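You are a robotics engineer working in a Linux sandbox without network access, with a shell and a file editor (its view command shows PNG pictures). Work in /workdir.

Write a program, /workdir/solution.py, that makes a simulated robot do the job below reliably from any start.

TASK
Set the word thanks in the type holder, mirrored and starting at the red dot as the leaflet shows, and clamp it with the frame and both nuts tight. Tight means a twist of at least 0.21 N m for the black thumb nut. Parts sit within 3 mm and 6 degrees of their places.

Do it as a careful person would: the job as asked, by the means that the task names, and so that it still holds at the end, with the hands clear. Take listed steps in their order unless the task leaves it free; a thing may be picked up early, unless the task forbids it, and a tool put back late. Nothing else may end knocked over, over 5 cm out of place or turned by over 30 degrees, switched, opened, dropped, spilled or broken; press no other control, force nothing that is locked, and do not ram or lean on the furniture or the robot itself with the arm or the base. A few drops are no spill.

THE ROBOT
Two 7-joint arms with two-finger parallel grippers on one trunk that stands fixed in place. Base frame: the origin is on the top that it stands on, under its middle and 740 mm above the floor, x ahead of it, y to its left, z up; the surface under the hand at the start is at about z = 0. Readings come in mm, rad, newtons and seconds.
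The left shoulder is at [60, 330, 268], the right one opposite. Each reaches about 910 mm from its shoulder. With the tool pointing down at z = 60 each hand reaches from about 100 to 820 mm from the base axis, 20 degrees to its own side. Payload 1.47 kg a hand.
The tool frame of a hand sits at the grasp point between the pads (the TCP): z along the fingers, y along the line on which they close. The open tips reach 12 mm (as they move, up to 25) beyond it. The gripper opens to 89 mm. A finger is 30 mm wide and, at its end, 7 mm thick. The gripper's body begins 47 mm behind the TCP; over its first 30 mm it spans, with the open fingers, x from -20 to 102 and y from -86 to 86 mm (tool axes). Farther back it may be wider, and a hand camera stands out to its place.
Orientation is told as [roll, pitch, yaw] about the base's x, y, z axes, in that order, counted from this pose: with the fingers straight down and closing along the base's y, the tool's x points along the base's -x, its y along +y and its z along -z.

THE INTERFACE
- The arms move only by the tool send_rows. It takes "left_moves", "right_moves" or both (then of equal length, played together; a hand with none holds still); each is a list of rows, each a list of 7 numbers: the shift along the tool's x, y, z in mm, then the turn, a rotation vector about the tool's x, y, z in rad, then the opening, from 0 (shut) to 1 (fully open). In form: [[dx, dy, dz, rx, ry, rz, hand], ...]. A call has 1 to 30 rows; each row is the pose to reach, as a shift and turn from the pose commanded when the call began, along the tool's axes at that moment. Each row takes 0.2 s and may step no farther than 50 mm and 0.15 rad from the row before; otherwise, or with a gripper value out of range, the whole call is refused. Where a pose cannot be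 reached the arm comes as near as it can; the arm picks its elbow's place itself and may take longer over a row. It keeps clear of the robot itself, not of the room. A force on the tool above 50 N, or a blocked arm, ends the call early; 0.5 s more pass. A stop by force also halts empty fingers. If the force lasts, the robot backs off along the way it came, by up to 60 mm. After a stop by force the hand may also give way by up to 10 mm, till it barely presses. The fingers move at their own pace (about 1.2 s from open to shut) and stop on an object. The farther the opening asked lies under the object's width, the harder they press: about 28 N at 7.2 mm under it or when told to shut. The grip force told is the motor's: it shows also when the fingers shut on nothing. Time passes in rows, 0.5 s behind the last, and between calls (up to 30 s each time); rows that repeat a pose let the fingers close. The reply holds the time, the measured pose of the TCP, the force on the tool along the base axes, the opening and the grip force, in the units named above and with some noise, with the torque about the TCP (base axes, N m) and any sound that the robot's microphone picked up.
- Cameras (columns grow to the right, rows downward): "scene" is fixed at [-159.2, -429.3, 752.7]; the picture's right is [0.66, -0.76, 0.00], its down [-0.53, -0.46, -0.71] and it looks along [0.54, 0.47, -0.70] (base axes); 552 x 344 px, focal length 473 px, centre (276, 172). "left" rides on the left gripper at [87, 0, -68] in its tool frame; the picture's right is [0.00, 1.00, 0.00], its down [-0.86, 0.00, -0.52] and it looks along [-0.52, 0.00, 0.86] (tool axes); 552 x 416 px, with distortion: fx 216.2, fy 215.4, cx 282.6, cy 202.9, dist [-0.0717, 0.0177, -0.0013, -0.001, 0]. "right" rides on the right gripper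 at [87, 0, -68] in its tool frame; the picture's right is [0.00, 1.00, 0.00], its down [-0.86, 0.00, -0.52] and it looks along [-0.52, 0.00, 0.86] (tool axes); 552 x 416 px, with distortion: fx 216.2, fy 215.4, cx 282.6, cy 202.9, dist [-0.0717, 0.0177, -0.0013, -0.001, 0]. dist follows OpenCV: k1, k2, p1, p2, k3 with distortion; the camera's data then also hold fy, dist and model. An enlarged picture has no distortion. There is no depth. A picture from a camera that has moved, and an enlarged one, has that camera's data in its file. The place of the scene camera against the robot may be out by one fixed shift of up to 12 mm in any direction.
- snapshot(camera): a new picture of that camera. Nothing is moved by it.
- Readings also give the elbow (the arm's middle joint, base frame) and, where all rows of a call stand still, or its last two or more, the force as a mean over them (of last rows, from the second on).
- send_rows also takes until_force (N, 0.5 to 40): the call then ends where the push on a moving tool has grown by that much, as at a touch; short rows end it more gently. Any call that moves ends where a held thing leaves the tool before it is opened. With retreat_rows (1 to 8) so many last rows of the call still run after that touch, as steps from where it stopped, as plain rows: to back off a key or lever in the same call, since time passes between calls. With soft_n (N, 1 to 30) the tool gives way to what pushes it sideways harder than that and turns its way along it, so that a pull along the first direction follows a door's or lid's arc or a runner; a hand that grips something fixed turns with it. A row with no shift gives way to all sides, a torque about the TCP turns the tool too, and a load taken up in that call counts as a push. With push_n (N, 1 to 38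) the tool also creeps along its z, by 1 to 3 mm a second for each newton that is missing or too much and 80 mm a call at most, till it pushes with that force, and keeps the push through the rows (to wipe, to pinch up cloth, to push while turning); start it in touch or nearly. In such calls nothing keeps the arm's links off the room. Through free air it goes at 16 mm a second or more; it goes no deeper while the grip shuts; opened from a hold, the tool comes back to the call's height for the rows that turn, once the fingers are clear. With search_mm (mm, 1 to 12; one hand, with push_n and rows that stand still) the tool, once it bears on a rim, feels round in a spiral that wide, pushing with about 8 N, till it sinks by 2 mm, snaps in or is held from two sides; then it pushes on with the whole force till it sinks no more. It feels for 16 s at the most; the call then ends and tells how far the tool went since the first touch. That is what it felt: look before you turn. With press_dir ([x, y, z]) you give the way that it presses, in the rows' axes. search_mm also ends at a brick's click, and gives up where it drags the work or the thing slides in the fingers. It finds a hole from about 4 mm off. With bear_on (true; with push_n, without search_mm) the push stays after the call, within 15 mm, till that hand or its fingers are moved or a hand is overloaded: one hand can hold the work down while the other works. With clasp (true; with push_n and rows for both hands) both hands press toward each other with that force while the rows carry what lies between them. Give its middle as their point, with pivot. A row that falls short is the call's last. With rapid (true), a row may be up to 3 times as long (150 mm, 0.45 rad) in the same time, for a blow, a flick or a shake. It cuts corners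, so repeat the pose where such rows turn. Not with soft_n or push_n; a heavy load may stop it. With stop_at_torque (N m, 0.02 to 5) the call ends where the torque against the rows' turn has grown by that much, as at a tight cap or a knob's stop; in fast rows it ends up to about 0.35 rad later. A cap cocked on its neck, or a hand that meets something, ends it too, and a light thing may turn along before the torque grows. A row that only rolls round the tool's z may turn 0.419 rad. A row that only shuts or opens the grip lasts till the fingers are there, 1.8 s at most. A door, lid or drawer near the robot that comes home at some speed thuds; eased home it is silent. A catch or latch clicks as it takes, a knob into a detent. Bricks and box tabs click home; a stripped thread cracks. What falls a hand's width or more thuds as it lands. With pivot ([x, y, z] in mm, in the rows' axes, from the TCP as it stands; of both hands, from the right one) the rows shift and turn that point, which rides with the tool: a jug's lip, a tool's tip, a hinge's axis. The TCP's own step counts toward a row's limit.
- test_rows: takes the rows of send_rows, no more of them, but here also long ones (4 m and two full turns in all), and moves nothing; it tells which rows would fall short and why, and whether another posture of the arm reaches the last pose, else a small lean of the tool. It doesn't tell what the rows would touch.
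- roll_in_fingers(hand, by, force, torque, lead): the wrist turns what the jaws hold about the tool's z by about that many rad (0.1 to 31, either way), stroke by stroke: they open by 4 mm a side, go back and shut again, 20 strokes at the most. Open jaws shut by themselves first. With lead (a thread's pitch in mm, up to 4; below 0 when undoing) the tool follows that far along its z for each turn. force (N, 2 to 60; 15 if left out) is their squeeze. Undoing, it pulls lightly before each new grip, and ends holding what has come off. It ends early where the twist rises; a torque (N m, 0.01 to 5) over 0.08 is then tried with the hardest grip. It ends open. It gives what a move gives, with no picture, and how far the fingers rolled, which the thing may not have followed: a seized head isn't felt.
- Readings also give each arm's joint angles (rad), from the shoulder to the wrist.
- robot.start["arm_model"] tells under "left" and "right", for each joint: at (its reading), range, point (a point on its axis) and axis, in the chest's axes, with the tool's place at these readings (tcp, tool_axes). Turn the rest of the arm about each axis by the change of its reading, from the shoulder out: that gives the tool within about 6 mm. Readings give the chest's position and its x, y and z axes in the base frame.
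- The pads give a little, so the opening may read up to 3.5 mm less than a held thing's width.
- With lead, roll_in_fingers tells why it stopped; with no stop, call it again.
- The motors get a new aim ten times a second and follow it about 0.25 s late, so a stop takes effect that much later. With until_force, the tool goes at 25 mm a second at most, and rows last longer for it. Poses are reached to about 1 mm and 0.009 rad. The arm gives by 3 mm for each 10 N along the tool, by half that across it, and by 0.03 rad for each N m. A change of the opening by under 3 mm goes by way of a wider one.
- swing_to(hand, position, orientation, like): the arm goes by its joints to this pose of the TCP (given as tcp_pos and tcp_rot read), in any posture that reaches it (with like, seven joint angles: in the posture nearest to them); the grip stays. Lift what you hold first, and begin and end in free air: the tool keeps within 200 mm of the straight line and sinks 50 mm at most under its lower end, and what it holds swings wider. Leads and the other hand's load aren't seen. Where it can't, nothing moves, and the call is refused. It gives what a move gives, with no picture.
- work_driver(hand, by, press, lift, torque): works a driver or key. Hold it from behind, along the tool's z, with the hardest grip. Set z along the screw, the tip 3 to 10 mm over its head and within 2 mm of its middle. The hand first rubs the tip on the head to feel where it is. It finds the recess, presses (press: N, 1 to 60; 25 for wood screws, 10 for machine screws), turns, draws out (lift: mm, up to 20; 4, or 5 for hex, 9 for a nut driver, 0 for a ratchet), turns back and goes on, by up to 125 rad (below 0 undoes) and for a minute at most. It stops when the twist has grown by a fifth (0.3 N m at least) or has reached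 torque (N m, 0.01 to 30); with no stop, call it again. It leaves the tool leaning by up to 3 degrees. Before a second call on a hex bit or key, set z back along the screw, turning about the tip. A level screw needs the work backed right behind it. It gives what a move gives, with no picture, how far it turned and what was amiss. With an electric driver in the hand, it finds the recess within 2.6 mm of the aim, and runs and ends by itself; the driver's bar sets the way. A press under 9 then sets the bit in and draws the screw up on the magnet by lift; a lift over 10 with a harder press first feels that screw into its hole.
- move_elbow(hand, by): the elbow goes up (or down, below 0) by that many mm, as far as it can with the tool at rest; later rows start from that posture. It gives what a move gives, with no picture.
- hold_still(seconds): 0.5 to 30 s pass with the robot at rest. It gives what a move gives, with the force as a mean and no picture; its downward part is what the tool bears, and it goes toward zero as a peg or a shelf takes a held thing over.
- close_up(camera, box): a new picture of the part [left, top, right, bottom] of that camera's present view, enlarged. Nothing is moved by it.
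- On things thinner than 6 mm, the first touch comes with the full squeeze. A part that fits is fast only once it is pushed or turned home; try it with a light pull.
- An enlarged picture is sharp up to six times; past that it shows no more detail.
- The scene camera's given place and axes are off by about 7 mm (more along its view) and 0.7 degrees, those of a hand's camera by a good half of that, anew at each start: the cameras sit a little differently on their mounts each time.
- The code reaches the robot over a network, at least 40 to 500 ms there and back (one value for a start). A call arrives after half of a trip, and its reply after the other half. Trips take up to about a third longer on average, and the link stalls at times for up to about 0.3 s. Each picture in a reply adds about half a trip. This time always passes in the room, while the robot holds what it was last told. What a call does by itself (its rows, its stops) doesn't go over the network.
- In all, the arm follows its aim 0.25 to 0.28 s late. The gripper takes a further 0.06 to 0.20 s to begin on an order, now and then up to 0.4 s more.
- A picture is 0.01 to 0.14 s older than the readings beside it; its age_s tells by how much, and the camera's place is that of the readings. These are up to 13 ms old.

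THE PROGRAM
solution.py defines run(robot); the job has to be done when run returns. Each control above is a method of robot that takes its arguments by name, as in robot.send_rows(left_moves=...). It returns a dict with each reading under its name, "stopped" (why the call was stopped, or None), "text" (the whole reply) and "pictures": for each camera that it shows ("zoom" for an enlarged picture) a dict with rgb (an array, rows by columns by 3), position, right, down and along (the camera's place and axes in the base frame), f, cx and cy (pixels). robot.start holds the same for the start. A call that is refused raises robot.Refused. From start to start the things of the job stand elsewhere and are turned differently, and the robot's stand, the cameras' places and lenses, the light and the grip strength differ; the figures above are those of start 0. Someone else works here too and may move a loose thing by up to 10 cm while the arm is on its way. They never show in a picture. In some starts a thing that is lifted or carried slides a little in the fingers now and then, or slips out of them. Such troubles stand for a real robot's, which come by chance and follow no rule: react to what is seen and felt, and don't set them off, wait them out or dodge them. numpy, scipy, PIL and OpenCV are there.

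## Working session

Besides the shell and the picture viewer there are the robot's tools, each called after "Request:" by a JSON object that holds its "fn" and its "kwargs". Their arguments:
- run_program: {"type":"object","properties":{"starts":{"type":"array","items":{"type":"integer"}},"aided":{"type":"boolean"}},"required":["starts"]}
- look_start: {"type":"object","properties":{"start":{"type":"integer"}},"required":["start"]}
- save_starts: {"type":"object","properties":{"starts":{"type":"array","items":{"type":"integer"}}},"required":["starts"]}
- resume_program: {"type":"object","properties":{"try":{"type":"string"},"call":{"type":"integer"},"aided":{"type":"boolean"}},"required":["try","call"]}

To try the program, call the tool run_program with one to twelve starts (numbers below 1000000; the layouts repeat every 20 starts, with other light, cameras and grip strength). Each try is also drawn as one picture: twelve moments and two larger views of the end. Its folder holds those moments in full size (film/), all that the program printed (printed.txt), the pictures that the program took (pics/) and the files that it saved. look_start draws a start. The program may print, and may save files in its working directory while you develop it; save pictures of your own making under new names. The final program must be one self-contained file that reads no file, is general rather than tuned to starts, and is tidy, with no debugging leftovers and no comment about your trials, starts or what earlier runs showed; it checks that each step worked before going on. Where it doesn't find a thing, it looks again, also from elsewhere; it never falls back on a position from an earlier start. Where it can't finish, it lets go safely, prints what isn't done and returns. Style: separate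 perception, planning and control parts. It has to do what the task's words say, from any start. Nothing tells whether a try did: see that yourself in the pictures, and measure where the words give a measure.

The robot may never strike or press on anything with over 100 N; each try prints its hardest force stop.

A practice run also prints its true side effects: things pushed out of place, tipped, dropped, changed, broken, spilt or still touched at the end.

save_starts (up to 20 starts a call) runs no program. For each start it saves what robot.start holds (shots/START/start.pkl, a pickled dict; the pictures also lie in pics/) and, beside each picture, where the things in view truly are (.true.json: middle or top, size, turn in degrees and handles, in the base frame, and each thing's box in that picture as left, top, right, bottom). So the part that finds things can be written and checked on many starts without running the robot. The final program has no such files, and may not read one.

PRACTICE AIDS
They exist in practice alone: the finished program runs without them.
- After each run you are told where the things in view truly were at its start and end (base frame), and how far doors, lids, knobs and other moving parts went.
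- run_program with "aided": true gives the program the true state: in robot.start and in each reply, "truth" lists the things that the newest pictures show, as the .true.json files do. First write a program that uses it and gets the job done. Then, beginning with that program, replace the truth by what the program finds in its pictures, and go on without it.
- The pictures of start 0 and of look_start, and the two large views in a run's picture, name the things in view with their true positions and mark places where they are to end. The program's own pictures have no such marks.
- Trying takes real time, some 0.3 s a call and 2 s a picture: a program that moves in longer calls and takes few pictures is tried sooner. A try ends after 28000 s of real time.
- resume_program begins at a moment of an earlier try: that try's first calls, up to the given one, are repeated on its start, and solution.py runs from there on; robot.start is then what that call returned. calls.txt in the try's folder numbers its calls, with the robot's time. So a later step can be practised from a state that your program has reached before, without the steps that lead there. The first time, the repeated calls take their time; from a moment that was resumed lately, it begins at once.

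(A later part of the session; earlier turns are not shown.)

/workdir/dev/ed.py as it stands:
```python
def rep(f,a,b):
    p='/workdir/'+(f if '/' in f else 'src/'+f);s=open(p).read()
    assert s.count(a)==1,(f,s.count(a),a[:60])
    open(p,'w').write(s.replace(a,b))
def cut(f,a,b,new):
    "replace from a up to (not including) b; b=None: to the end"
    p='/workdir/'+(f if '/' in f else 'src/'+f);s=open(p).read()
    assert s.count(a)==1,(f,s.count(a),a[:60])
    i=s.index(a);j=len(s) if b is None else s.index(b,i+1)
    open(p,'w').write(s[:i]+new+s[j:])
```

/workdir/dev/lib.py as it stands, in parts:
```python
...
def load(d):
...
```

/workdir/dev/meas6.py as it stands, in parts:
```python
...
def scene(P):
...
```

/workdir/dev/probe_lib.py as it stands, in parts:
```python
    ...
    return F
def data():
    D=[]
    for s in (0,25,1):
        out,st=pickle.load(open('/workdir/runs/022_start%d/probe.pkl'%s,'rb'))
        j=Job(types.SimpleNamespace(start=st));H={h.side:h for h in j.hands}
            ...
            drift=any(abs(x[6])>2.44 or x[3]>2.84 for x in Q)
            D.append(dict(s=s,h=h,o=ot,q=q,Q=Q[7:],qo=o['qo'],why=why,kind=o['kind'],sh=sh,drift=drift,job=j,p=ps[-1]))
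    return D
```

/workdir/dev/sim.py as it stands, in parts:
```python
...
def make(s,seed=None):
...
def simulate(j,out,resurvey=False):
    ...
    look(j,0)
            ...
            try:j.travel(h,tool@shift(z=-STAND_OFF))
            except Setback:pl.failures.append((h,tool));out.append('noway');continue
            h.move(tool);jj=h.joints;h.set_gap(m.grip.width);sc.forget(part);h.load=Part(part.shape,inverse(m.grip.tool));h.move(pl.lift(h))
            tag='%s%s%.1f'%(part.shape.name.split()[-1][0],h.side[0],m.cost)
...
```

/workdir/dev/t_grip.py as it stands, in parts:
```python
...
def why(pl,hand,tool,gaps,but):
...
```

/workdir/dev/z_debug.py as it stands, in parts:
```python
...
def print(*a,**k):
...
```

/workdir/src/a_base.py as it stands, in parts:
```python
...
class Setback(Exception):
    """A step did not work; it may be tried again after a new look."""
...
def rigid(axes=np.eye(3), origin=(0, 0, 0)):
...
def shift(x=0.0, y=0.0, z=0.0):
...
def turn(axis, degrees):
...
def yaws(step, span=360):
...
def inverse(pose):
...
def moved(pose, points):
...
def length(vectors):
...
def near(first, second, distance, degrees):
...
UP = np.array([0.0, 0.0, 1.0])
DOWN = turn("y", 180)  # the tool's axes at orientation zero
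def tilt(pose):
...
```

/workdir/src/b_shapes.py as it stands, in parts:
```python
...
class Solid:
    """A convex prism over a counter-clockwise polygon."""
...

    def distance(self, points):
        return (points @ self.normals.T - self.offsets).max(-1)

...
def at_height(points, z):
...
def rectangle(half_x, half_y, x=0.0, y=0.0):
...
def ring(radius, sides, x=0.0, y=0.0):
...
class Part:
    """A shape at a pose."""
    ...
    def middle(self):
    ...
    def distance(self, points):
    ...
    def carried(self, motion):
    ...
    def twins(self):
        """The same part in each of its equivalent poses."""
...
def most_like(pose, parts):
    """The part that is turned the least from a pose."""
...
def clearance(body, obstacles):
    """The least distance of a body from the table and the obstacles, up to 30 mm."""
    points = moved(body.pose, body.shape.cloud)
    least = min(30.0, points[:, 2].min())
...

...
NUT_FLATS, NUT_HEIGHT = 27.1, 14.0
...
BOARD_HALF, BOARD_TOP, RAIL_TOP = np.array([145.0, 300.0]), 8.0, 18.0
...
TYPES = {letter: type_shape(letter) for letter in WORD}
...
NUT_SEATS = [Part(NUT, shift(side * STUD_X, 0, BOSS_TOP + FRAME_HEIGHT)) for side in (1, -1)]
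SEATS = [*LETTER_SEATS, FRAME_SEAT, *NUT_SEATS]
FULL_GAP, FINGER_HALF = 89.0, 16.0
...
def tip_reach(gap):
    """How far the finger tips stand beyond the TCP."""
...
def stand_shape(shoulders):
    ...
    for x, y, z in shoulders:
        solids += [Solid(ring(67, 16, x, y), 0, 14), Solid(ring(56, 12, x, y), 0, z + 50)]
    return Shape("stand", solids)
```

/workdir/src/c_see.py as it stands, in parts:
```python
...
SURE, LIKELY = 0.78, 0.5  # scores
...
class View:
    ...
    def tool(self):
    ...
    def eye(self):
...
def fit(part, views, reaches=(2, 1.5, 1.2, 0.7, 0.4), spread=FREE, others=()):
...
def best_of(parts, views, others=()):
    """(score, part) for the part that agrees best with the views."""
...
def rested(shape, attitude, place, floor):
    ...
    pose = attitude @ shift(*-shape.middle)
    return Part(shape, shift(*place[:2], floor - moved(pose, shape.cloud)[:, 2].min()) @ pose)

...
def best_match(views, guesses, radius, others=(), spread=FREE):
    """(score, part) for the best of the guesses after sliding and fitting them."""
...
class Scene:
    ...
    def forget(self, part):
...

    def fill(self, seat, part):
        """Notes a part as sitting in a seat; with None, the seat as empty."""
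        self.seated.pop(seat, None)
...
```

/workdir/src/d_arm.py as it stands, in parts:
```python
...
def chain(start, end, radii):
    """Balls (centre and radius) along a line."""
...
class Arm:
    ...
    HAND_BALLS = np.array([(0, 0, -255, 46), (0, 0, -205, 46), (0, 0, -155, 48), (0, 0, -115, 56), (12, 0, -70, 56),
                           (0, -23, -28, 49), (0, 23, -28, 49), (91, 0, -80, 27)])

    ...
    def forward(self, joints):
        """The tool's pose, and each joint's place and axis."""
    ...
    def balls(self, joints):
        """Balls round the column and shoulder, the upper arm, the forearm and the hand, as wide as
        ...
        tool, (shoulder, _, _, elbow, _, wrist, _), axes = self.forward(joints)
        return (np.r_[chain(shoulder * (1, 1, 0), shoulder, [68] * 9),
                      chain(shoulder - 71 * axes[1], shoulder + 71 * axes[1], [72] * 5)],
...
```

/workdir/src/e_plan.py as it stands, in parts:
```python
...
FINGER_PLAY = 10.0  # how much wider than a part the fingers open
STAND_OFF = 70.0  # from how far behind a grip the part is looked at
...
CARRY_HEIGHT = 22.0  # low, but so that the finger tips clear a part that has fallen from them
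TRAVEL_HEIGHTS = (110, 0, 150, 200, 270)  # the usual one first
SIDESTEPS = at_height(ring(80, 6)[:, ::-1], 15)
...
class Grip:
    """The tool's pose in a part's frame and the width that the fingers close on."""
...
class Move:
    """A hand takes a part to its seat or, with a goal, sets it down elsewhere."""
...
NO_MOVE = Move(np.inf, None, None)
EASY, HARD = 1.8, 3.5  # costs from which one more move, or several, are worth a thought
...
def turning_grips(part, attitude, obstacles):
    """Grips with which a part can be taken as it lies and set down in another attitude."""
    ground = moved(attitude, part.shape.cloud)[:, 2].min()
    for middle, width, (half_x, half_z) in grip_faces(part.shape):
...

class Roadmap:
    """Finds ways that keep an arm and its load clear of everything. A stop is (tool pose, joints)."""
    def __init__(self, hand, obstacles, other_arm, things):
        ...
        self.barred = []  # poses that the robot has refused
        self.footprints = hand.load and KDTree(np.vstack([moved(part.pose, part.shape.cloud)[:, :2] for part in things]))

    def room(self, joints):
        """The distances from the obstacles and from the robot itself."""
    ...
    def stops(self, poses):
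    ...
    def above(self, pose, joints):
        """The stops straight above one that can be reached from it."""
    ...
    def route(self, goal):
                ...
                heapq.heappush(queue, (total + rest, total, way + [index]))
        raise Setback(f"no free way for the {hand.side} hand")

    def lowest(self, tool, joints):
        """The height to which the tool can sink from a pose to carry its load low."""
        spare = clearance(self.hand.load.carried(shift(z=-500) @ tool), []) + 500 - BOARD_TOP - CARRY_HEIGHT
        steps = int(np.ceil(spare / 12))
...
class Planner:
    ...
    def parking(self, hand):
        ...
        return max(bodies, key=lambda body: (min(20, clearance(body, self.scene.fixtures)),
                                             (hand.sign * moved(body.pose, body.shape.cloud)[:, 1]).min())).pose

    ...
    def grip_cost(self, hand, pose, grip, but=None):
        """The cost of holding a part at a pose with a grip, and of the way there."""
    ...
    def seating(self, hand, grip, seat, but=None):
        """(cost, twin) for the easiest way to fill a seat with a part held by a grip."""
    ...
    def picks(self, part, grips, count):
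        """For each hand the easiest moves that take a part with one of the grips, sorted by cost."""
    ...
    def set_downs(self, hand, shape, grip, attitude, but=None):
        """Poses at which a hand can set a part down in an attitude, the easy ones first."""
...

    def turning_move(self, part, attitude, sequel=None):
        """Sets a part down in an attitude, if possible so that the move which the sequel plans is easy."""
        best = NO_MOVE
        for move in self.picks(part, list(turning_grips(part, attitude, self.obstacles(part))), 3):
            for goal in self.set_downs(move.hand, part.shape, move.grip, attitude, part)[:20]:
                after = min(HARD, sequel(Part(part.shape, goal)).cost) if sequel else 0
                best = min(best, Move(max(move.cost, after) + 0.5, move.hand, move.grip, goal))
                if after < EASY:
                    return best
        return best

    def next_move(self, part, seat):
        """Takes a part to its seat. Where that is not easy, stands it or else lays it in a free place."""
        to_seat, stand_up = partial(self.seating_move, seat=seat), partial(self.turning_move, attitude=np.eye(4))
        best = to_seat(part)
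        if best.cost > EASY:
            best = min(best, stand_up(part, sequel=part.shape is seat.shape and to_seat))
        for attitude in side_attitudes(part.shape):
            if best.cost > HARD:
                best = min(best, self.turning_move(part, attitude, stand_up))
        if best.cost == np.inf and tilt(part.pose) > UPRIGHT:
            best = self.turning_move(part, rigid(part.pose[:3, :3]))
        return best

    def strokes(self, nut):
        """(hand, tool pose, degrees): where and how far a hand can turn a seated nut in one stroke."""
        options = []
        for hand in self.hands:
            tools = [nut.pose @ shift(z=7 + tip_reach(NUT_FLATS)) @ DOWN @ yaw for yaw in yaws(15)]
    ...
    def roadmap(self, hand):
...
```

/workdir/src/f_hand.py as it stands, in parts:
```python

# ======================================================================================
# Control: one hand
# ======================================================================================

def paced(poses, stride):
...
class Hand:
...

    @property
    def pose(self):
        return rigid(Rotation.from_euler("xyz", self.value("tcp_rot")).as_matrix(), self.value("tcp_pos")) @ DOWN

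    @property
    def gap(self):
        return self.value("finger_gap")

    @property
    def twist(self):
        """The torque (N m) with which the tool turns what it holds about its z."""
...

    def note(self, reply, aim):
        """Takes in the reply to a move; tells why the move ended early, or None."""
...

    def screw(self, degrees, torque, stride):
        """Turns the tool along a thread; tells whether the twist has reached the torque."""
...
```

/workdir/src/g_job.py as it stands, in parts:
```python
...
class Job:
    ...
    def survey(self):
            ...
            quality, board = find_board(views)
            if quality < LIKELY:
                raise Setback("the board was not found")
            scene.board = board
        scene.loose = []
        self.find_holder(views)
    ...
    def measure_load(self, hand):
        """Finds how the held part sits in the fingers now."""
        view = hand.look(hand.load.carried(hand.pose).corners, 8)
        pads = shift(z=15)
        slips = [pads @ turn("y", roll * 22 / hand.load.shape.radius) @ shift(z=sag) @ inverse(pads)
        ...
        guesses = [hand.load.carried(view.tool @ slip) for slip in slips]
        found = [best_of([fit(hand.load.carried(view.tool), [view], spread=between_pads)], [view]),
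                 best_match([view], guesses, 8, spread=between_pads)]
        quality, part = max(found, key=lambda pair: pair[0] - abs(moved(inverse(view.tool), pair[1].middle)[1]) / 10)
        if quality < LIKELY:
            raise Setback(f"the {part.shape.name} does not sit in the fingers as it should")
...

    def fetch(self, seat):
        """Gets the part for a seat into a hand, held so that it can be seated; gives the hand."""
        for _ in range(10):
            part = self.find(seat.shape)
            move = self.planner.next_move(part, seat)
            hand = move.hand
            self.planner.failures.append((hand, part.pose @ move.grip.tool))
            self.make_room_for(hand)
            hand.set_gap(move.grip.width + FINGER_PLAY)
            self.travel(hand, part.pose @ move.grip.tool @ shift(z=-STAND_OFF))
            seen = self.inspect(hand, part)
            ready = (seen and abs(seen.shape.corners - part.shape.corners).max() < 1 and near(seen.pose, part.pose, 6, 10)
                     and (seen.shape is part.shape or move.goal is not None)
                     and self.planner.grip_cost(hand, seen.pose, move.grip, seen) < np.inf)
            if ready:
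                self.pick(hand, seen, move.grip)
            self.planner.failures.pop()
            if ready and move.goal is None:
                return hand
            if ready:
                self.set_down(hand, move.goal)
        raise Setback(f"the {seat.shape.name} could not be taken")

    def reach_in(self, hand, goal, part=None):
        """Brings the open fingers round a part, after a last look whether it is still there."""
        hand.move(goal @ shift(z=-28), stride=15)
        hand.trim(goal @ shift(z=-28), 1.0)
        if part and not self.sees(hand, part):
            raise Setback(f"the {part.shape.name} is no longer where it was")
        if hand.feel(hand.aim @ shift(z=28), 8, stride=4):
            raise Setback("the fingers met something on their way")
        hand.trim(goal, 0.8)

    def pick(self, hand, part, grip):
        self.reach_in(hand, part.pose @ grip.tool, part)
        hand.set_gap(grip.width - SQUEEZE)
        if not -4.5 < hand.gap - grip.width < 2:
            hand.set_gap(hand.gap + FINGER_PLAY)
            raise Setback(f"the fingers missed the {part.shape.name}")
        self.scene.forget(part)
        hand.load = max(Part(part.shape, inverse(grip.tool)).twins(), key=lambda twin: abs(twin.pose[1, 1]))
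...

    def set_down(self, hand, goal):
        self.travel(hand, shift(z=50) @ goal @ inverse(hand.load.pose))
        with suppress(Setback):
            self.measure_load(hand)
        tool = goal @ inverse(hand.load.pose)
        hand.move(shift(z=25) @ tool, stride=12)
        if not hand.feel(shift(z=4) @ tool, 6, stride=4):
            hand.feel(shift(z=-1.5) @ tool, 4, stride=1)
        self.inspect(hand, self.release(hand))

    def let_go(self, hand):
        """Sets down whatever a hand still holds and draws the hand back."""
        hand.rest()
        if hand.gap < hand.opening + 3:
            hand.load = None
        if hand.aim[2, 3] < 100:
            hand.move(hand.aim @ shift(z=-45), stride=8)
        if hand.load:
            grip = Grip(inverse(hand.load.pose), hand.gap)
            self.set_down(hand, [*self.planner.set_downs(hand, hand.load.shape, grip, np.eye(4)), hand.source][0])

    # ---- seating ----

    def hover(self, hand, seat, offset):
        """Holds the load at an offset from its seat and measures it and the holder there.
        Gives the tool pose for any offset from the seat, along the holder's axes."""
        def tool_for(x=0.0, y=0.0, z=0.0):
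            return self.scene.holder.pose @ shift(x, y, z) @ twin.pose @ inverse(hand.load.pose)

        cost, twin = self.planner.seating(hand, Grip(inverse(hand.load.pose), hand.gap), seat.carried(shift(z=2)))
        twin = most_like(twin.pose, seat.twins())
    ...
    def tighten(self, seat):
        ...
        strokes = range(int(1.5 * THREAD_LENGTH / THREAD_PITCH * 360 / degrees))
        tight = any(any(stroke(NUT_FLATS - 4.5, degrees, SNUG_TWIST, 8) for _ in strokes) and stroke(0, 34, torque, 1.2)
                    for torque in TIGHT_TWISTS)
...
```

```bash
cd /workdir/dev; python3 - <<'E'
from ed import *
rep('dev/probe_lib.py','def data():','def data(runs=("022_start0","022_start25","022_start1")):')
rep('dev/probe_lib.py',"""    for s in (0,25,1):
        out,st=pickle.load(open('/workdir/runs/022_start%d/probe.pkl'%s,'rb'))""","""    for s in runs:
        out,st=pickle.load(open('/workdir/runs/%s/probe.pkl'%s,'rb'))""")
rep('dev/probe_lib.py',"D.append(dict(s=s,","D.append(dict(gap=o.get('gap',34),s=s,")
E
cat > t.py <<'E'
from probe_lib import *
from scipy.optimize import least_squares
D=data(("024_start0","024_start1"))
print(collections.Counter((d['kind'],d['why'][-9:],d['gap']) for d in D))
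R=collections.defaultdict(list)
for d in D:
    if d['why']=='free':continue
    c,u,f,h=d['h'].arm.balls(d['q']);f=np.r_[f,h];o=np.vstack([c,*d['o'].arm.balls(d['qo'])])
    M=length(f[:,None,:3]-o[:,:3])-f[:,3:]-o[:,3]
    i,k=np.unravel_index(M.argmin(),M.shape);d['i']=i
    R[(int(i),'owncol' if k<9 else 'ownsh' if k<14 else 'col' if k<23 else 'sh' if k<28 else 'arm',d['gap'] if i in(13,14) else '')].append(M.min())
for k,v in sorted(R.items(),key=str):
    if len(v)>3:print(k,len(v),np.percentile(v,[3,25,50,75,90,97]))
for gap in(0,27,45):
    E=[d for d in D if 'body' in d['why'] and d['gap']==gap and d['i']>10]
    T=np.array([shift(*-(d['h'] if d['kind']=='own' else d['o']).arm.shoulder[:2])@d['p'] for d in E]);T=T[length(T[:,:2,3])<200]
    print(gap,len(T),np.percentile(length(T[:,:2,3]),[0,5,25,50,75]))
    def dist(x,arg=0):
        B=x.reshape(-1,4);P=np.r_[B,B*(1,-1,1,1)];W=np.einsum('nij,kj->nki',T[:,:3,:3],P[:,:3])+T[:,None,:3,3]
        d=length(W[...,:2])-P[:,3]-68
        return d.min(1) if not arg else np.bincount(d.argmin(1)%len(B))
    x0=np.array([0,gap/2+5,10,15,0,gap/2+10,-28,35,12,0,-70,56,91,0,-80,27.]);r=least_squares(lambda x:np.r_[dist(x),(x-x0)*.1],x0,loss='soft_l1',f_scale=2)
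    print(r.x.reshape(-1,4).round().tolist(),dist(r.x,1),np.percentile(dist(r.x),[1,5,25,50,75,95,99]),np.corrcoef(dist(r.x),T[:,2,3])[0,1])
E
OMP_NUM_THREADS=1 python3 t.py
```

```text
Counter({('other', "ot's body", 27): 202, ('other', "ot's body", 45): 200, ('other', "ot's body", 0): 190, ('own', "ot's body", 0): 119, ('own', "ot's body", 27): 119, ('own', "ot's body", 45): 119, ('other', 'other arm', 0): 66, ('other', 'other arm', 27): 59, ('other', 'other arm', 45): 58, ('other', 'stretched', 27): 1})
(10, 'sh', '') 11 [-11.65 -11.2   -6.48   1.46   1.98  16.42]
(13, 'col', 0) 113 [-29.95 -18.8  -13.61  -0.75   9.25  21.73]
(13, 'col', 27) 120 [-19.18  -9.94  -4.04   4.11  10.53  16.35]
(13, 'col', 45) 115 [-14.22  -6.08   0.45   7.91  13.63  16.42]
(13, 'owncol', 0) 51 [-27.3  -16.84  -8.03   0.43   7.55  34.21]
(13, 'owncol', 27) 49 [-18.44  -8.98  -3.44   2.44  14.4   17.34]
(13, 'owncol', 45) 48 [-12.45  -1.93   1.07   7.81  15.16  19.73]
(14, 'col', 0) 60 [-27.86 -15.96  -4.26   5.62  13.5   18.98]
(14, 'col', 27) 51 [-16.3   -9.34   0.12   7.25  10.59  15.62]
(14, 'col', 45) 56 [-17.78  -5.8    3.64  10.67  18.01  79.53]
(14, 'owncol', 0) 43 [-27.37 -18.07 -13.68  -4.82   2.03  34.81]
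(14, 'owncol', 27) 56 [-18.45  -9.78  -4.02   3.38  15.3   60.05]
(14, 'owncol', 45) 49 [-11.97  -3.51   0.47   6.15  11.22  12.58]
(15, 'col', '') 119 [-16.4  -12.13  -8.77  -4.76  -3.03   3.52]
(15, 'owncol', '') 10 [-10.93  -7.82  -4.83  -3.48  -0.23   3.33]
(15, 'sh', '') 11 [-12.7   -4.03  -0.72   3.71   5.89  63.63]
(3, 'ownsh', '') 6 [ 77.38  84.86  91.33  96.61 104.12 109.12]
(4, 'ownsh', '') 47 [-35.88 -29.93 -24.73 -14.61  -8.45  -5.79]
(7, 'sh', '') 42 [-29.93 -17.4  -13.47 -10.47  -7.58   1.47]
(8, 'sh', '') 4 [ -7.99  -7.37  37.58  89.45 102.34 108.35]
(9, 'sh', '') 68 [-12.51 -10.18  -6.51  -2.64   2.23  13.04]
0 279 [ 81.   90.9  98.  103.  108. ]
[[-2.0, 0.0, 15.0, 24.0], [-1.0, 11.0, -27.0, 37.0], [13.0, 1.0, -69.0, 57.0], [87.0, 0.0, -83.0, 21.0]] [171  62  10  36] [-16.85 -11.98  -4.46   0.27   3.61   8.62  62.1 ] 0.12448308861718521
27 299 [ 90.  99. 107. 111. 116.]
[[-0.0, 9.0, 14.0, 29.0], [2.0, 32.0, -39.0, 34.0], [10.0, -2.0, -71.0, 53.0], [98.0, -10.0, -82.0, 9.0]] [227  43   0  29] [-14.52  -9.6   -4.46   0.03   3.3    6.37  56.31] 0.11261320550184738
45 291 [ 91.   98.5 109.  115.  121. ]
[[-1.0, 18.0, 13.0, 30.0], [-7.0, 41.0, -18.0, 23.0], [25.0, 0.0, -84.0, 59.0], [96.0, 4.0, -90.0, 15.0]] [224  31   6  30] [-15.38  -9.56  -3.72   0.17   3.27   6.65  20.74] 0.11418588507531226
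```

```bash
cd /workdir/dev; cat >> t.py <<'E'
    b=np.degrees(np.arctan2(T[:,1,3],T[:,0,3]));d=dist(r.x)
    print([(a,round(float(np.median(d[(b>a)&(b<a+10)])),1)) for a in range(-80,80,10) if ((b>a)&(b<a+10)).sum()>2])
E
OMP_NUM_THREADS=1 python3 t.py | tail -9 | grep "^\[("
```

```text
[(-80, -9.0), (-70, -3.2), (-60, -1.9), (-50, 0.9), (-40, 1.6), (-30, 3.8), (0, 2.7), (10, 1.4), (20, 2.3), (30, 1.5), (40, 1.1), (50, -2.7), (60, -5.0), (70, -12.4)]
[(-80, -7.4), (-70, -5.0), (-60, -1.9), (-50, 0.5), (-40, 2.4), (-30, 3.2), (0, 4.9), (10, 3.3), (20, 3.7), (30, -0.8), (40, 1.5), (50, -2.2), (60, -5.8), (70, -6.8)]
[(-80, -7.2), (-70, -3.2), (-60, -1.5), (-50, -0.7), (-40, 1.7), (-30, 4.0), (0, 3.8), (10, 3.7), (20, 3.3), (30, 1.3), (40, 0.2), (50, -3.2), (60, -3.0), (70, -8.7)]
```

```bash
cd /workdir/dev; python3 - <<'E'
from ed import *
rep('d_arm.py','(0, -23, -28, 49), (0, 23, -28, 49), (91, 0, -80, 27)])','(0, -30, -30, 35), (0, 30, -30, 35), (0, -12, 14, 29), (0, 12, 14, 29), (91, 0, -80, 27)])')
rep('d_arm.py','chain(shoulder * (1, 1, 0), shoulder, [68] * 9)','chain(shoulder * (1, 1, 0) + (14, 0, 0), shoulder, [60] * 9)')
E
cat > t.py <<'E'
from probe_lib import *
D=data(("024_start0","024_start1","022_start0"))
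R=collections.defaultdict(list)
for d in D:
    if d['why']=='free' or length(d['p'][:2,3])<150:continue
    c,u,f,h=d['h'].arm.balls(d['q']);f=np.r_[f,h];o=np.vstack([c,*d['o'].arm.balls(d['qo'])])
    M=length(f[:,None,:3]-o[:,:3])-f[:,3:]-o[:,3]
    i,k=np.unravel_index(M.argmin(),M.shape);d['i']=i
    R[(int(i),'owncol' if k<9 else 'ownsh' if k<14 else 'col' if k<23 else 'sh' if k<28 else 'arm',d['gap'] if i in(15,) else '')].append(M.min())
for k,v in sorted(R.items(),key=str):
    if len(v)>9:print(k,len(v),np.percentile(v,[3,25,50,75,90,97]))
E
export OMP_NUM_THREADS=1; python3 t.py & python3 t_grip.py 18 S > /tmp/b.txt; wait; head -15 /tmp/b.txt
```

```text
(10, 'sh', '') 116 [-21.28 -13.31 -10.    -0.97   4.1   13.98]
(11, 'sh', '') 99 [-20.71 -14.59 -11.32  -5.2   -0.28   7.6 ]
(13, 'col', '') 68 [-17.5   -6.98  -2.37   2.58   8.04  23.62]
(13, 'owncol', '') 25 [-14.13  -5.49  -3.54  -0.86   2.03   6.65]
(14, 'col', '') 17 [-17.67  -7.75  -1.82   1.76   5.12   6.01]
(14, 'owncol', '') 35 [-14.84  -5.7   -1.18   1.96   4.46   8.57]
(15, 'col', 0) 86 [-21.7  -15.11  -9.82  -4.02  -0.47   5.65]
(15, 'col', 27) 97 [-8.83 -3.06 -0.49  2.28  3.88  6.16]
(15, 'col', 34) 12 [-3.07  0.77  2.78  4.34  4.71  5.15]
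(15, 'col', 45) 82 [-8.35  0.43  3.03  5.39  6.78 14.  ]
(15, 'owncol', 0) 42 [-22.05 -14.9   -8.5   -2.2    1.09  40.76]
(15, 'owncol', 27) 37 [-10.56  -3.41  -1.57   1.63   3.04   4.57]
(15, 'owncol', 45) 40 [-6.63  0.87  3.39  5.64  6.77  7.22]
(16, 'col', '') 149 [-14.53  -4.16  -0.42   3.26   6.5   30.18]
(16, 'owncol', '') 133 [-17.63  -5.69  -0.16   3.6    6.44  51.38]
(17, 'col', '') 131 [-11.7   -7.51  -5.45  -2.6   -0.98   3.9 ]
(17, 'owncol', '') 11 [-5.77 -4.67 -3.01 -0.44  0.27  2.16]
(17, 'sh', '') 59 [-22.68 -18.36 -14.44 -11.29  -3.43  25.35]
(4, 'ownsh', '') 112 [-35.28 -26.38 -18.29  -8.75  -1.51   2.83]
(6, 'sh', '') 34 [-45.41 -27.43 -18.81 -13.46  -7.5   -5.62]
(7, 'sh', '') 82 [-36.   -21.23 -13.65  -9.21  -4.18   3.46]
(8, 'arm', '') 10 [-12.65 -11.36  -8.57  -7.27  -6.27  -1.87]
(8, 'sh', '') 23 [-20.36 -14.74  -8.07   6.08  12.67  17.88]
(9, 'sh', '') 178 [-16.78 -11.95  -8.22  -1.95   5.76  13.94]
[ 97.34 231.96   8.73] 91.62490379309621 [array([217.35, 517.7 , 220.  ]), array([ 217.61, -517.66,  220.  ])]
up
   left 22.0 47 [-7.15 15.98 -9.3 ] 0.7 0.2 [ 2.26 -0.17  0.    3.04 -0.48  1.05 -0.17]
   left 22.0 54 [-24.06  38.65  -6.37] 0.4 0.0 [ 2.32  0.03  0.    2.94 -0.47  1.1  -0.1 ]
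   left 22.0 62 [-39.25  48.89  -3.65] 0.1 0.0 [ 2.37  0.2   0.    2.83 -0.45  1.17 -0.05]
   right 22.0 62 [  1.99 -25.58  -3.17] 0.2 0.1 [ 1.89  0.73  0.    1.86 -1.28  1.16  2.53]
   right 22.0 62 [-39.25 -25.62  -3.17] 0.0 0.0 [ 1.89  0.73  0.    1.85 -1.28  1.16 -0.61]
   right 22.0 54 [  2.07 -40.44  -6.2 ] 0.1 0.0 [ 1.84  0.67  0.    1.89 -1.22  1.04  2.45]
same
   left 22.0 47 [-7.15 15.98 -9.3 ] 0.7 0.2 [ 2.26 -0.17  0.    3.04 -0.48  1.05 -0.17]
   left 32.0 43 [ -3.47  19.3  -15.18] 0.8 0.3 [ 0.28 -0.22  0.    3.06  0.46  1.02  0.19]
   left 32.0 51 [-17.12  19.86 -13.67] 0.4 0.1 [ 0.21 -0.03  0.    2.95  0.45  1.08  0.12]
   right 32.0 51 [  2.13  16.06 -13.31] 0.1 0.2 [ 1.21  1.06  0.    1.12  0.65  1.6  -2.44]
   right 32.0 43 [ -3.47  25.77 -15.06] 0.0 0.0 [1.24 0.95 0.   1.27 0.59 1.45 0.7 ]
   right 32.0 43 [  1.95  25.56 -16.99] 0.1 0.0 [ 1.24  0.95  0.    1.27  0.59  1.45 -2.44]
```

```bash
cd /workdir/dev; python3 - <<'E'
from ed import *
f='e_plan.py'
cut(f,'    def turning_move','    def next_move','''    def turning_move(self, part, attitude, sequel=None):
        """Sets a part down in an attitude, if possible so that the move which the sequel plans is easy."""
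        best, good_enough = NO_MOVE, EASY
        for move in self.picks(part, list(turning_grips(part, attitude, self.obstacles(part))), 3):
            for goal in self.set_downs(move.hand, part.shape, move.grip, attitude, part)[:12]:
                after = min(HARD, sequel(Part(part.shape, goal)).cost) if sequel else 0
                best = min(best, Move(max(move.cost, after) + 0.5, move.hand, move.grip, goal))
                good_enough += 0.06
                if best.cost < max(move.cost, good_enough) + 0.6:
                    return best
        return best

    def dragging_move(self, part):
        """Presses the shut fingers on a part and draws it toward more room."""
        obstacles = self.obstacles(part)
        least = min(0.0, clearance(part, obstacles))
        steps = [step for step in ring(DRAG_LENGTH, 16)
                 if all(clearance(part.carried(shift(*share * step, 2)), obstacles) > least for share in (0.3, 0.6, 1))]
        steps.sort(key=lambda step: -min(other.distance(part.middle + (*step, 0))
                                         for other in obstacles if other is not self.scene.board))
        moves = self.picks(part, list(pressing_grips(part)), 8)
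        for step, move in itertools.product(steps, moves):
            goal = shift(*step) @ part.pose
            if self.grip_cost(move.hand, goal, move.grip, part) < np.inf:
                return Move(HARD + move.cost, move.hand, move.grip, goal)
        return NO_MOVE

''')
rep(f,'''            best = self.turning_move(part, rigid(part.pose[:3, :3]))
        return best
''','''            best = self.turning_move(part, rigid(part.pose[:3, :3]))
        if best.cost > HARD + 1:
            best = min(best, self.dragging_move(part))
        if best.cost == np.inf:
            raise Setback(f"no hand can reach the {part.shape.name} where it is")
        return best
''')
rep(f,'''class Roadmap:''','''def pressing_grips(part):
    """Tool poses at which the shut finger tips rest on a part."""
    points = moved(part.pose, part.shape.cloud)
    points = points[length((points - part.middle)[:, :2]) < part.shape.radius / 8 + 6]
    top = points[points[:, 2] > points[:, 2].max() - 1.5].mean(0)
    tips = at_height(rectangle(FINGER_HALF - 2, 6), tip_reach(0))
    for lean, bearing, yaw in itertools.product((0, 25, 45), yaws(30), yaws(90)):
        axes = bearing @ turn("y", lean) @ yaw @ DOWN
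        corners = moved(axes, tips)
        contact = corners[corners[:, 2] < corners[:, 2].min() + 0.1].mean(0)
        yield Grip(inverse(part.pose) @ shift(*top - contact) @ axes, 0)


class Roadmap:''')
rep(f,'TRAVEL_HEIGHTS = ','DRAG_LENGTH = 40.0\nTRAVEL_HEIGHTS = ')
rep('b_shapes.py','Solid(ring(67, 16, x, y), 0, 14)','Solid(ring(70, 16, x + 10, y), 0, 50)')
f='dev/sim.py'
rep(f,"            h.move(tool);jj=h.joints;","""            if not m.grip.width:
                out.append('drag%s%.1f(t%d %.0fs)'%(h.side[0],m.cost,tilt(tool@DOWN),t));h.move(tool);h.move(m.goal@m.grip.tool@shift(z=-70));sc.forget(part);sc.loose.append(Part(part.shape,m.goal));continue
            h.move(tool);jj=h.joints;""")
rep(f,"except Setback:pl.failures.append((h,tool));out.append('noway');continue","except Setback as e:pl.failures.append((h,tool));out.append('noway' if 'free' in str(e) else 'rows');continue")
E
(OMP_NUM_THREADS=1 python3 sim.py -v 6 &  OMP_NUM_THREADS=1 python3 sim.py 18 19; wait)
```

```text
Tl0.9 [345. 127.  25.] w 22.0 weak 0.00 tilt 0 [ 0.59 -0.04  0.    2.7  -0.    0.48  1.95] cpu 1.5 None
Hr2.6 [ 141.59 -123.87   12.27] w 35.2 weak 0.32 tilt 22 [ 1.25 -0.08  0.    2.78 -0.09  0.83 -0.07] cpu 14.0 (array([ 330., -137.,   20.]), 90)
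Hr2.1 [ 330. -120.   20.] w 22.0 weak 0.71 tilt 38 [ 0.94  0.37  0.    2.19 -0.4   1.17 -0.36] cpu 2.5 (array([ 410., -140.,    8.]), 0)
Hr0.6 [ 410. -140.   25.] w 22.0 weak 0.00 tilt 0 [ 0.51  0.11  0.    2.51 -0.    0.52  1.56] cpu 0.9 None
Al1.4 [189. 241.  25.] w 22.0 weak 0.45 tilt 30 [ 0.69 -0.22  0.    2.86 -0.07  1.03 -0.07] cpu 5.2 (array([310., 200.,   8.]), 0)
Al0.6 [310. 200.  25.] w 22.0 weak 0.00 tilt 0 [ 0.48 -0.21  0.    2.88 -0.    0.47 -0.04] cpu 0.4 None
Nl0.9 [ 273. -252.   25.] w 22.0 weak 0.00 tilt 0 [ 1.23  0.73  0.    1.52 -0.    0.89 -0.59] cpu 1.0 None
Kl0.5 [375. 299.  25.] w 22.0 weak 0.00 tilt 0 [ 0.12 -0.15  0.    2.82 -0.    0.47 -2.36] cpu 0.5 None
Sl0.9 [308. 311.  25.] w 22.0 weak 0.00 tilt 0 [ 0.07 -0.33  0.    2.99 -0.    0.49  0.17] cpu 0.9 None
fl0.7 [405.  40.  21.] w 44.0 weak 0.30 tilt 0 [ 0.7   0.26  0.    2.32 -0.    0.56 -0.87] cpu 0.9 None
nr1.0 [350. -58.  15.] w 27.1 weak 0.00 tilt 0 [ 0.75  0.14  0.    2.52 -0.    0.48 -0.82] cpu 6.9 None
nr0.7 [ 338. -179.   15.] w 27.1 weak 0.00 tilt 0 [ 0.5  -0.08  0.    2.8  -0.    0.42 -0.52] cpu 6.9 None
6 Tl0.9 noway noway Hr2.6*(w35 t22>90 14s) Hr2.1*(w22 t38>0 2s) Hr0.6 Al1.4*(w22 t30>0 5s) Al0.6 Nl0.9 Kl0.5 Sl0.9 fl0.7 nr1.0~4 [r120] nr0.7 [r150] 182s
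18 Tl0.6~4 Hr2.2*(w22 t30>0 5s) Hl1.7~4 Al1.5*(w22 t30>0 6s) Ar0.8 Nr2.5*(w21 t38>0 5s) Nl1.6*(w22 t15>0 6s) Nl0.5 Kr1.0~5 dragl4.5(t44 9s) Sl3.0*(w22 t39>0 2s) Sl0.7 fl0.8 nl1.0 [l150] nl1.3 [l150] 253s
19 Tr1.0~4 Hr1.9*(w24 t30>0 4s) Hr0.7 Ar1.6*(w22 t22>0 5s) Ar0.7 Nl2.2*(w21 t30>0 5s) Nl1.2 Kl1.5*(w22 t38>0 5s) Kl0.8 dragl4.3(t45 8s) Sl2.4*(w16 t38>0 5s) Sr0.8 fl1.0~6 nr1.1~4 [r150] nl2.2~6 [l30] 189s
```

```bash
cd /workdir/dev; cat > t.py <<'E'
from sim import *
j=make(6);sc,pl=j.scene,j.planner
sc.forget(j.find(TYPES['T']));sc.fill(SEATS[0],SEATS[0].carried(sc.holder.pose))
part=j.find(TYPES['H']);m=pl.next_move(part,SEATS[1]);h=m.hand;j.make_room_for(h);h.set_gap(32);goal=part.pose@m.grip.tool@shift(z=-70)
R=pl.roadmap(h);print(h.side,m.cost,goal)
for e in R.stops([goal]):
    print(e[1],R.room(e[1]))
    for p,q in R.above(*e):print(p[2,3],q,R.room(q),[x[1] for x in R.stops([p])])
    for q in np.linspace(h.joints,e[1],12):print(R.room(q),h.arm.forward(q)[0][:3,3])
j=make(19);sc,pl=j.scene,j.planner;sc.loose=[]
for seat in SEATS:sc.fill(seat,seat.carried(sc.holder.pose))
from t_grip import why
nut=NUT_SEATS[1].carried(sc.holder.pose);print(nut.middle)
for h in j.hands:
  for yaw in yaws(30):
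    t=nut.pose @ shift(z=7 + tip_reach(NUT_FLATS)) @ DOWN @ yaw;print(h.side,np.array(why(pl,h,t,(41,),None)[:4]),np.array(why(pl,h,t@shift(z=-70),(41,),None)[:4]))
E
OMP_NUM_THREADS=1 python3 t.py
```

```text
right 2.856063136595977 [[  -0.77    0.17    0.61   72.76]
 [   0.13    0.99   -0.1  -112.62]
 [  -0.62    0.     -0.79   86.54]
 [   0.      0.      0.      1.  ]]
[ 2.02 -0.3   0.    2.86 -0.61  1.09 -0.53] [10.88 70.75]
86.536363927726 [ 2.02 -0.3   0.    2.86 -0.61  1.09 -0.53] [10.88 70.75] [array([ 2.02, -0.3 ,  0.  ,  2.86, -0.61,  1.09, -0.53])]
200.0 [ 2.08 -0.6   0.    2.72 -0.51  1.49 -0.73] [19.63 70.51] [array([ 2.08, -0.6 ,  0.  ,  2.72, -0.51,  1.49, -0.73])]
110.0 [ 2.03 -0.39  0.    2.84 -0.57  1.18 -0.58] [19.33 74.09] [array([ 2.03, -0.39,  0.  ,  2.84, -0.57,  1.18, -0.58])]
150.0 [ 2.06 -0.5   0.    2.8  -0.53  1.33 -0.66] [19.3  83.48] [array([ 2.06, -0.5 ,  0.  ,  2.8 , -0.53,  1.33, -0.66])]
[ 30.   144.21] [ 279.4  -170.44  299.87]
[ 30.   138.97] [ 265.75 -153.77  276.16]
[ 30.   133.74] [ 249.86 -138.86  253.25]
[ 30.   128.53] [ 232.1  -126.03  231.19]
[ 30.   123.33] [ 212.91 -115.5   210.01]
[ 30.   117.76] [ 192.68 -107.44  189.73]
[ 27.69 109.95] [ 171.84 -101.95  170.35]
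[-15.4  102.11] [150.8  -99.06 151.86]
[-22.5   94.27] [129.96 -98.77 134.23]
[-22.75  86.42] [ 109.74 -101.03  117.46]
[-8.38 78.57] [  90.54 -105.74  101.51]
[10.88 70.75] [  72.78 -112.73   86.4 ]
[117.72   7.4   44.5 ]
left [-6.02 37.99 94.72  0.01] [ -4.01  38.   110.47   0.  ]
left [-13.12  37.99  94.72   0.01] [-13.12  38.   110.47   0.  ]
left [-18.56  37.99  94.73   0.01] [-18.56  37.99 110.48   0.  ]
left [-8.47 37.98 94.73  0.07] [ -2.53  37.99 110.48   0.06]
left [-13.32  37.97  94.73    inf] [ -4.06  37.98 110.48    inf]
left [-13.32  37.97  94.73   0.68] [ -2.63  37.98 110.48   0.67]
left [-6.02 37.97 94.73  0.01] [ -4.01  37.98 110.48   0.  ]
left [ 2.05 37.97 94.72  0.01] [  4.39  37.98 110.47   0.  ]
left [ 1.95 37.98 94.72  0.01] [  7.1   37.98 110.47   0.  ]
left [-8.47 37.98 94.71  0.01] [ -2.53  37.99 110.47   0.  ]
left [-13.32  37.99  94.71   0.01] [ -4.06  38.   104.67   0.  ]
left [-13.32  37.99  94.71   0.01] [-2.63 38.   93.72  0.  ]
right [ -6.02  28.68 104.56   0.27] [ -4.01  28.31 119.72   0.27]
right [-13.12  28.68 104.56   0.  ] [-13.12  28.31 119.72   0.  ]
right [-18.56  28.68 104.56   0.  ] [-18.56  28.31 119.72   0.  ]
right [ -8.47  28.68 104.56   0.  ] [ -2.53  28.31 119.72   0.  ]
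right [-13.32  28.68 104.56   0.  ] [ -4.06  28.31 100.57   0.  ]
right [-13.32  28.68 104.56   0.  ] [-2.63 28.31 95.63  0.  ]
right [ -6.02  28.68 104.56   0.  ] [ -4.01  28.31 119.72   0.  ]
right [  2.05  28.68 104.56   0.  ] [  4.39  28.31 119.72   0.  ]
right [  1.95  28.68 104.56   0.  ] [  7.1   28.31 119.72   0.  ]
right [ -8.47  28.68 104.56   0.  ] [ -2.53  28.31 119.72   0.  ]
right [-13.32  28.68 104.56   0.29] [ -4.06  28.31 119.72   0.29]
right [-13.32  28.68 104.56    inf] [ -2.63  28.31 119.72    inf]
```

```bash
cd /workdir/dev; python3 - <<'E'
from ed import *
rep('a_base.py','''

# ======================================================================================
# Rigid motions''','''

class NoWay(Setback):
    """No free way leads to a pose; the hand has not set out."""


# ======================================================================================
# Rigid motions''')
rep('e_plan.py','raise Setback(f"no free way for','raise NoWay(f"no free way for')
f='f_hand.py'
rep(f,'''    def screw(self''','''    def wipe(self, goal, force):
        """Moves to a goal on the same level while pressing down."""
        self.send(paced([self.aim, goal], 4), push_n=force, press_dir=(-UP @ self.aim[:3, :3]).tolist())
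        self.aim = self.pose

    def screw(self''')
rep(f,'''    def note(self''','''    @property
    def grip(self):
        return Grip(inverse(self.load.pose), self.gap)

    def note(self''')
f='g_job.py'
cut(f,'    def fetch(self','    def reach_in','''    def fetch(self, seat):
        """Gets the part for a seat into a hand, held so that it can be seated; gives the hand."""
        failures = self.planner.failures
        for _ in range(14):
            part = self.find(seat.shape)
            move = self.planner.next_move(part, seat)
            self.make_room_for(move.hand)
            failures.append((move.hand, part.pose @ move.grip.tool))
            try:
                part = self.approach(part, move)
            except NoWay:
                continue
            if part and not move.grip.width:
                self.drag(part, move)
                continue
            if part:
                self.pick(move.hand, part, move.grip)
                if move.goal is not None:
                    self.set_down(move.hand, move.goal)
            failures.pop()
            if move.hand.load:
                return move.hand
        raise Setback(f"the {seat.shape.name} could not be taken")

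    def approach(self, part, move):
        """Brings the hand over a part and looks; gives the part if the move still suits it, or None."""
        hand, grip = move.hand, move.grip
        hand.set_gap(grip.width + FINGER_PLAY)
        self.travel(hand, part.pose @ grip.tool @ shift(z=-STAND_OFF))
        seen = self.inspect(hand, part)
        suits = (seen and abs(seen.shape.corners - part.shape.corners).max() < 1 and near(seen.pose, part.pose, 6, 10)
                 and (seen.shape is part.shape or move.goal is not None)
                 and self.planner.grip_cost(hand, seen.pose, grip, seen) < np.inf)
        return seen if suits else None

    def drag(self, part, move):
        """Draws a part out of a tight place with the tips of the shut fingers."""
        hand, tool = move.hand, part.pose @ move.grip.tool
        step = shift(*(move.goal - part.pose)[:2, 3])
        hand.set_gap(0)
        hand.move(shift(z=8) @ tool, stride=10)
        if not hand.feel(shift(z=-5) @ tool, 3, stride=1):
            raise Setback(f"the fingers missed the {part.shape.name}")
        hand.wipe(step @ hand.aim, 5)
        hand.move(hand.aim @ shift(z=-STAND_OFF), stride=15)
        self.inspect(hand, self.scene.replace(part, part.carried(step)))

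''')
cut(f,'    def set_down(self','    # ---- seating','''    def set_down(self, hand, goal):
        tool = goal @ inverse(hand.load.pose)
        self.travel(hand, shift(z=CARRY_HEIGHT) @ tool)
        self.measure_load(hand)
        if self.planner.grip_cost(hand, goal, hand.grip) < HARD:
            hand.move(shift(z=CARRY_HEIGHT) @ goal @ hand.grip.tool, stride=8)
        self.inspect(hand, self.put_down(hand))

    def put_down(self, hand):
        """Lowers the load until it rests, and lets go; gives the part as it was left."""
        height = hand.load.carried(hand.aim).lowest
        if not hand.feel(shift(z=min(0.0, BOARD_TOP + 4 - height)) @ hand.aim, 6, stride=4):
            hand.feel(shift(z=-BOARD_TOP - 6) @ hand.aim, 4, stride=1)
        return self.release(hand)

    def let_go(self, hand):
        """Draws a hand back and sets down whatever it still holds."""
        with suppress(Setback):
            if hand.aim[2, 3] < 100:
                hand.move(hand.aim @ shift(z=-45), stride=8)
        if hand.load:
            for goal in [*self.planner.set_downs(hand, hand.load.shape, hand.grip, np.eye(4))[:3], hand.source]:
                with suppress(NoWay):
                    return self.set_down(hand, goal)
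            self.put_down(hand)
        return None

''')
rep(f,'self.planner.seating(hand, Grip(inverse(hand.load.pose), hand.gap), seat','self.planner.seating(hand, hand.grip, seat')
rep(f,'''        """Finds how the held part sits in the fingers now."""''','''        """Finds how the held part sits in the fingers now; tells whether that worked."""''')
rep(f,'''        if quality < LIKELY:
            raise Setback(f"the {part.shape.name} does not sit in the fingers as it should")
        hand.load = most_like(hand.load.pose, part.carried(inverse(view.tool)).twins())
''','''        found = quality > LIKELY and off_centre(part) < 3
        if found:
            hand.load = most_like(hand.load.pose, part.carried(inverse(view.tool)).twins())
        return found
''')
rep(f,'''        found = [best_of([fit(hand.load.carried(view.tool), [view], spread=between_pads)], [view]),
                 best_match([view], guesses, 8, spread=between_pads)]
        quality, part = max(found, key=lambda pair: pair[0] - abs(moved(inverse(view.tool), pair[1].middle)[1]) / 10)
''','''        fits = [best_of([fit(hand.load.carried(view.tool), [view], spread=between_pads)], [view]),
                best_match([view], guesses, 8, spread=between_pads)]
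        quality, part = max(fits, key=lambda pair: pair[0] - off_centre(pair[1]) / 10)
''')
rep(f,'''        view = hand.look(hand.load.carried(hand.pose).corners, 8)
''','''        def off_centre(part):
            return abs(moved(inverse(view.tool), part.middle)[1] - hand.load.middle[1])

        view = hand.look(hand.load.carried(hand.pose).corners, 8)
''')
rep(f,'''        self.measure_load(hand)
        self.measure_holder(hand)
''','''        if not self.measure_load(hand):
            raise Setback(f"the {seat.shape.name} does not sit in the fingers as it should")
        self.measure_holder(hand)
''')
rep(f,'stroke(0, 34, torque, 1.2)','stroke(0, 30, torque, 1.2)')
rep('c_see.py','''    def fill(self, seat, part):
        """Notes a part''','''    def replace(self, part, new):
        self.forget(part)
        self.loose.append(new)
        return new

    def fill(self, seat, part):
        """Notes a part''')
rep('b_shapes.py','''    def distance(self, points):
        local =''','''    @property
    def cloud(self):
        return moved(self.pose, self.shape.cloud)

    @property
    def lowest(self):
        return self.cloud[:, 2].min()

    def distance(self, points):
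        local =''')
rep('b_shapes.py','points = moved(body.pose, body.shape.cloud)','points = body.cloud')
rep('c_see.py','floor - moved(pose, shape.cloud)[:, 2].min()','floor - Part(shape, pose).lowest')
f='e_plan.py'
rep(f,'clearance(self.hand.load.carried(shift(z=-500) @ tool), []) + 500','self.hand.load.carried(tool).lowest')
rep(f,'moved(attitude, part.shape.cloud)[:, 2].min()','Part(part.shape, attitude).lowest')
rep(f,'[moved(part.pose, part.shape.cloud)[:, :2] for','[part.cloud[:, :2] for')
rep(f,'    points = moved(part.pose, part.shape.cloud)\n    points = points[length((points','    points = part.cloud[length((part.cloud')
rep(f,'moved(body.pose, body.shape.cloud)[:, 1]','body.cloud[:, 1]')
E
grep -n "def rest" -A4 ../src/f_hand.py; grep -n "stroke(0" -B3 -A8 ../src/g_job.py
```

```text
134:    def rest(self):
135-        if not self.settled:
136-            self.reading, self.settled = self.robot.hold_still(seconds=0.5), True
137-
138-    def view(self, box):
406-            return reached
407-
408-        strokes = range(int(1.5 * THREAD_LENGTH / THREAD_PITCH * 360 / degrees))
409:        tight = any(any(stroke(NUT_FLATS - 4.5, degrees, SNUG_TWIST, 8) for _ in strokes) and stroke(0, 30, torque, 1.2)
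410-                    for torque in TIGHT_TWISTS)
411-        hand.move(hand.aim @ shift(z=-STAND_OFF), stride=15)
412-        scene.fill(seat, nut.carried(scene.holder.pose))
413-        self.measure_holder(hand)
414-        if not (tight and self.sees_seated(hand, seat, rises=(0,))):
415-            raise Setback("the nut has not come down tight")
416-        self.tight.append(seat)
417-
```

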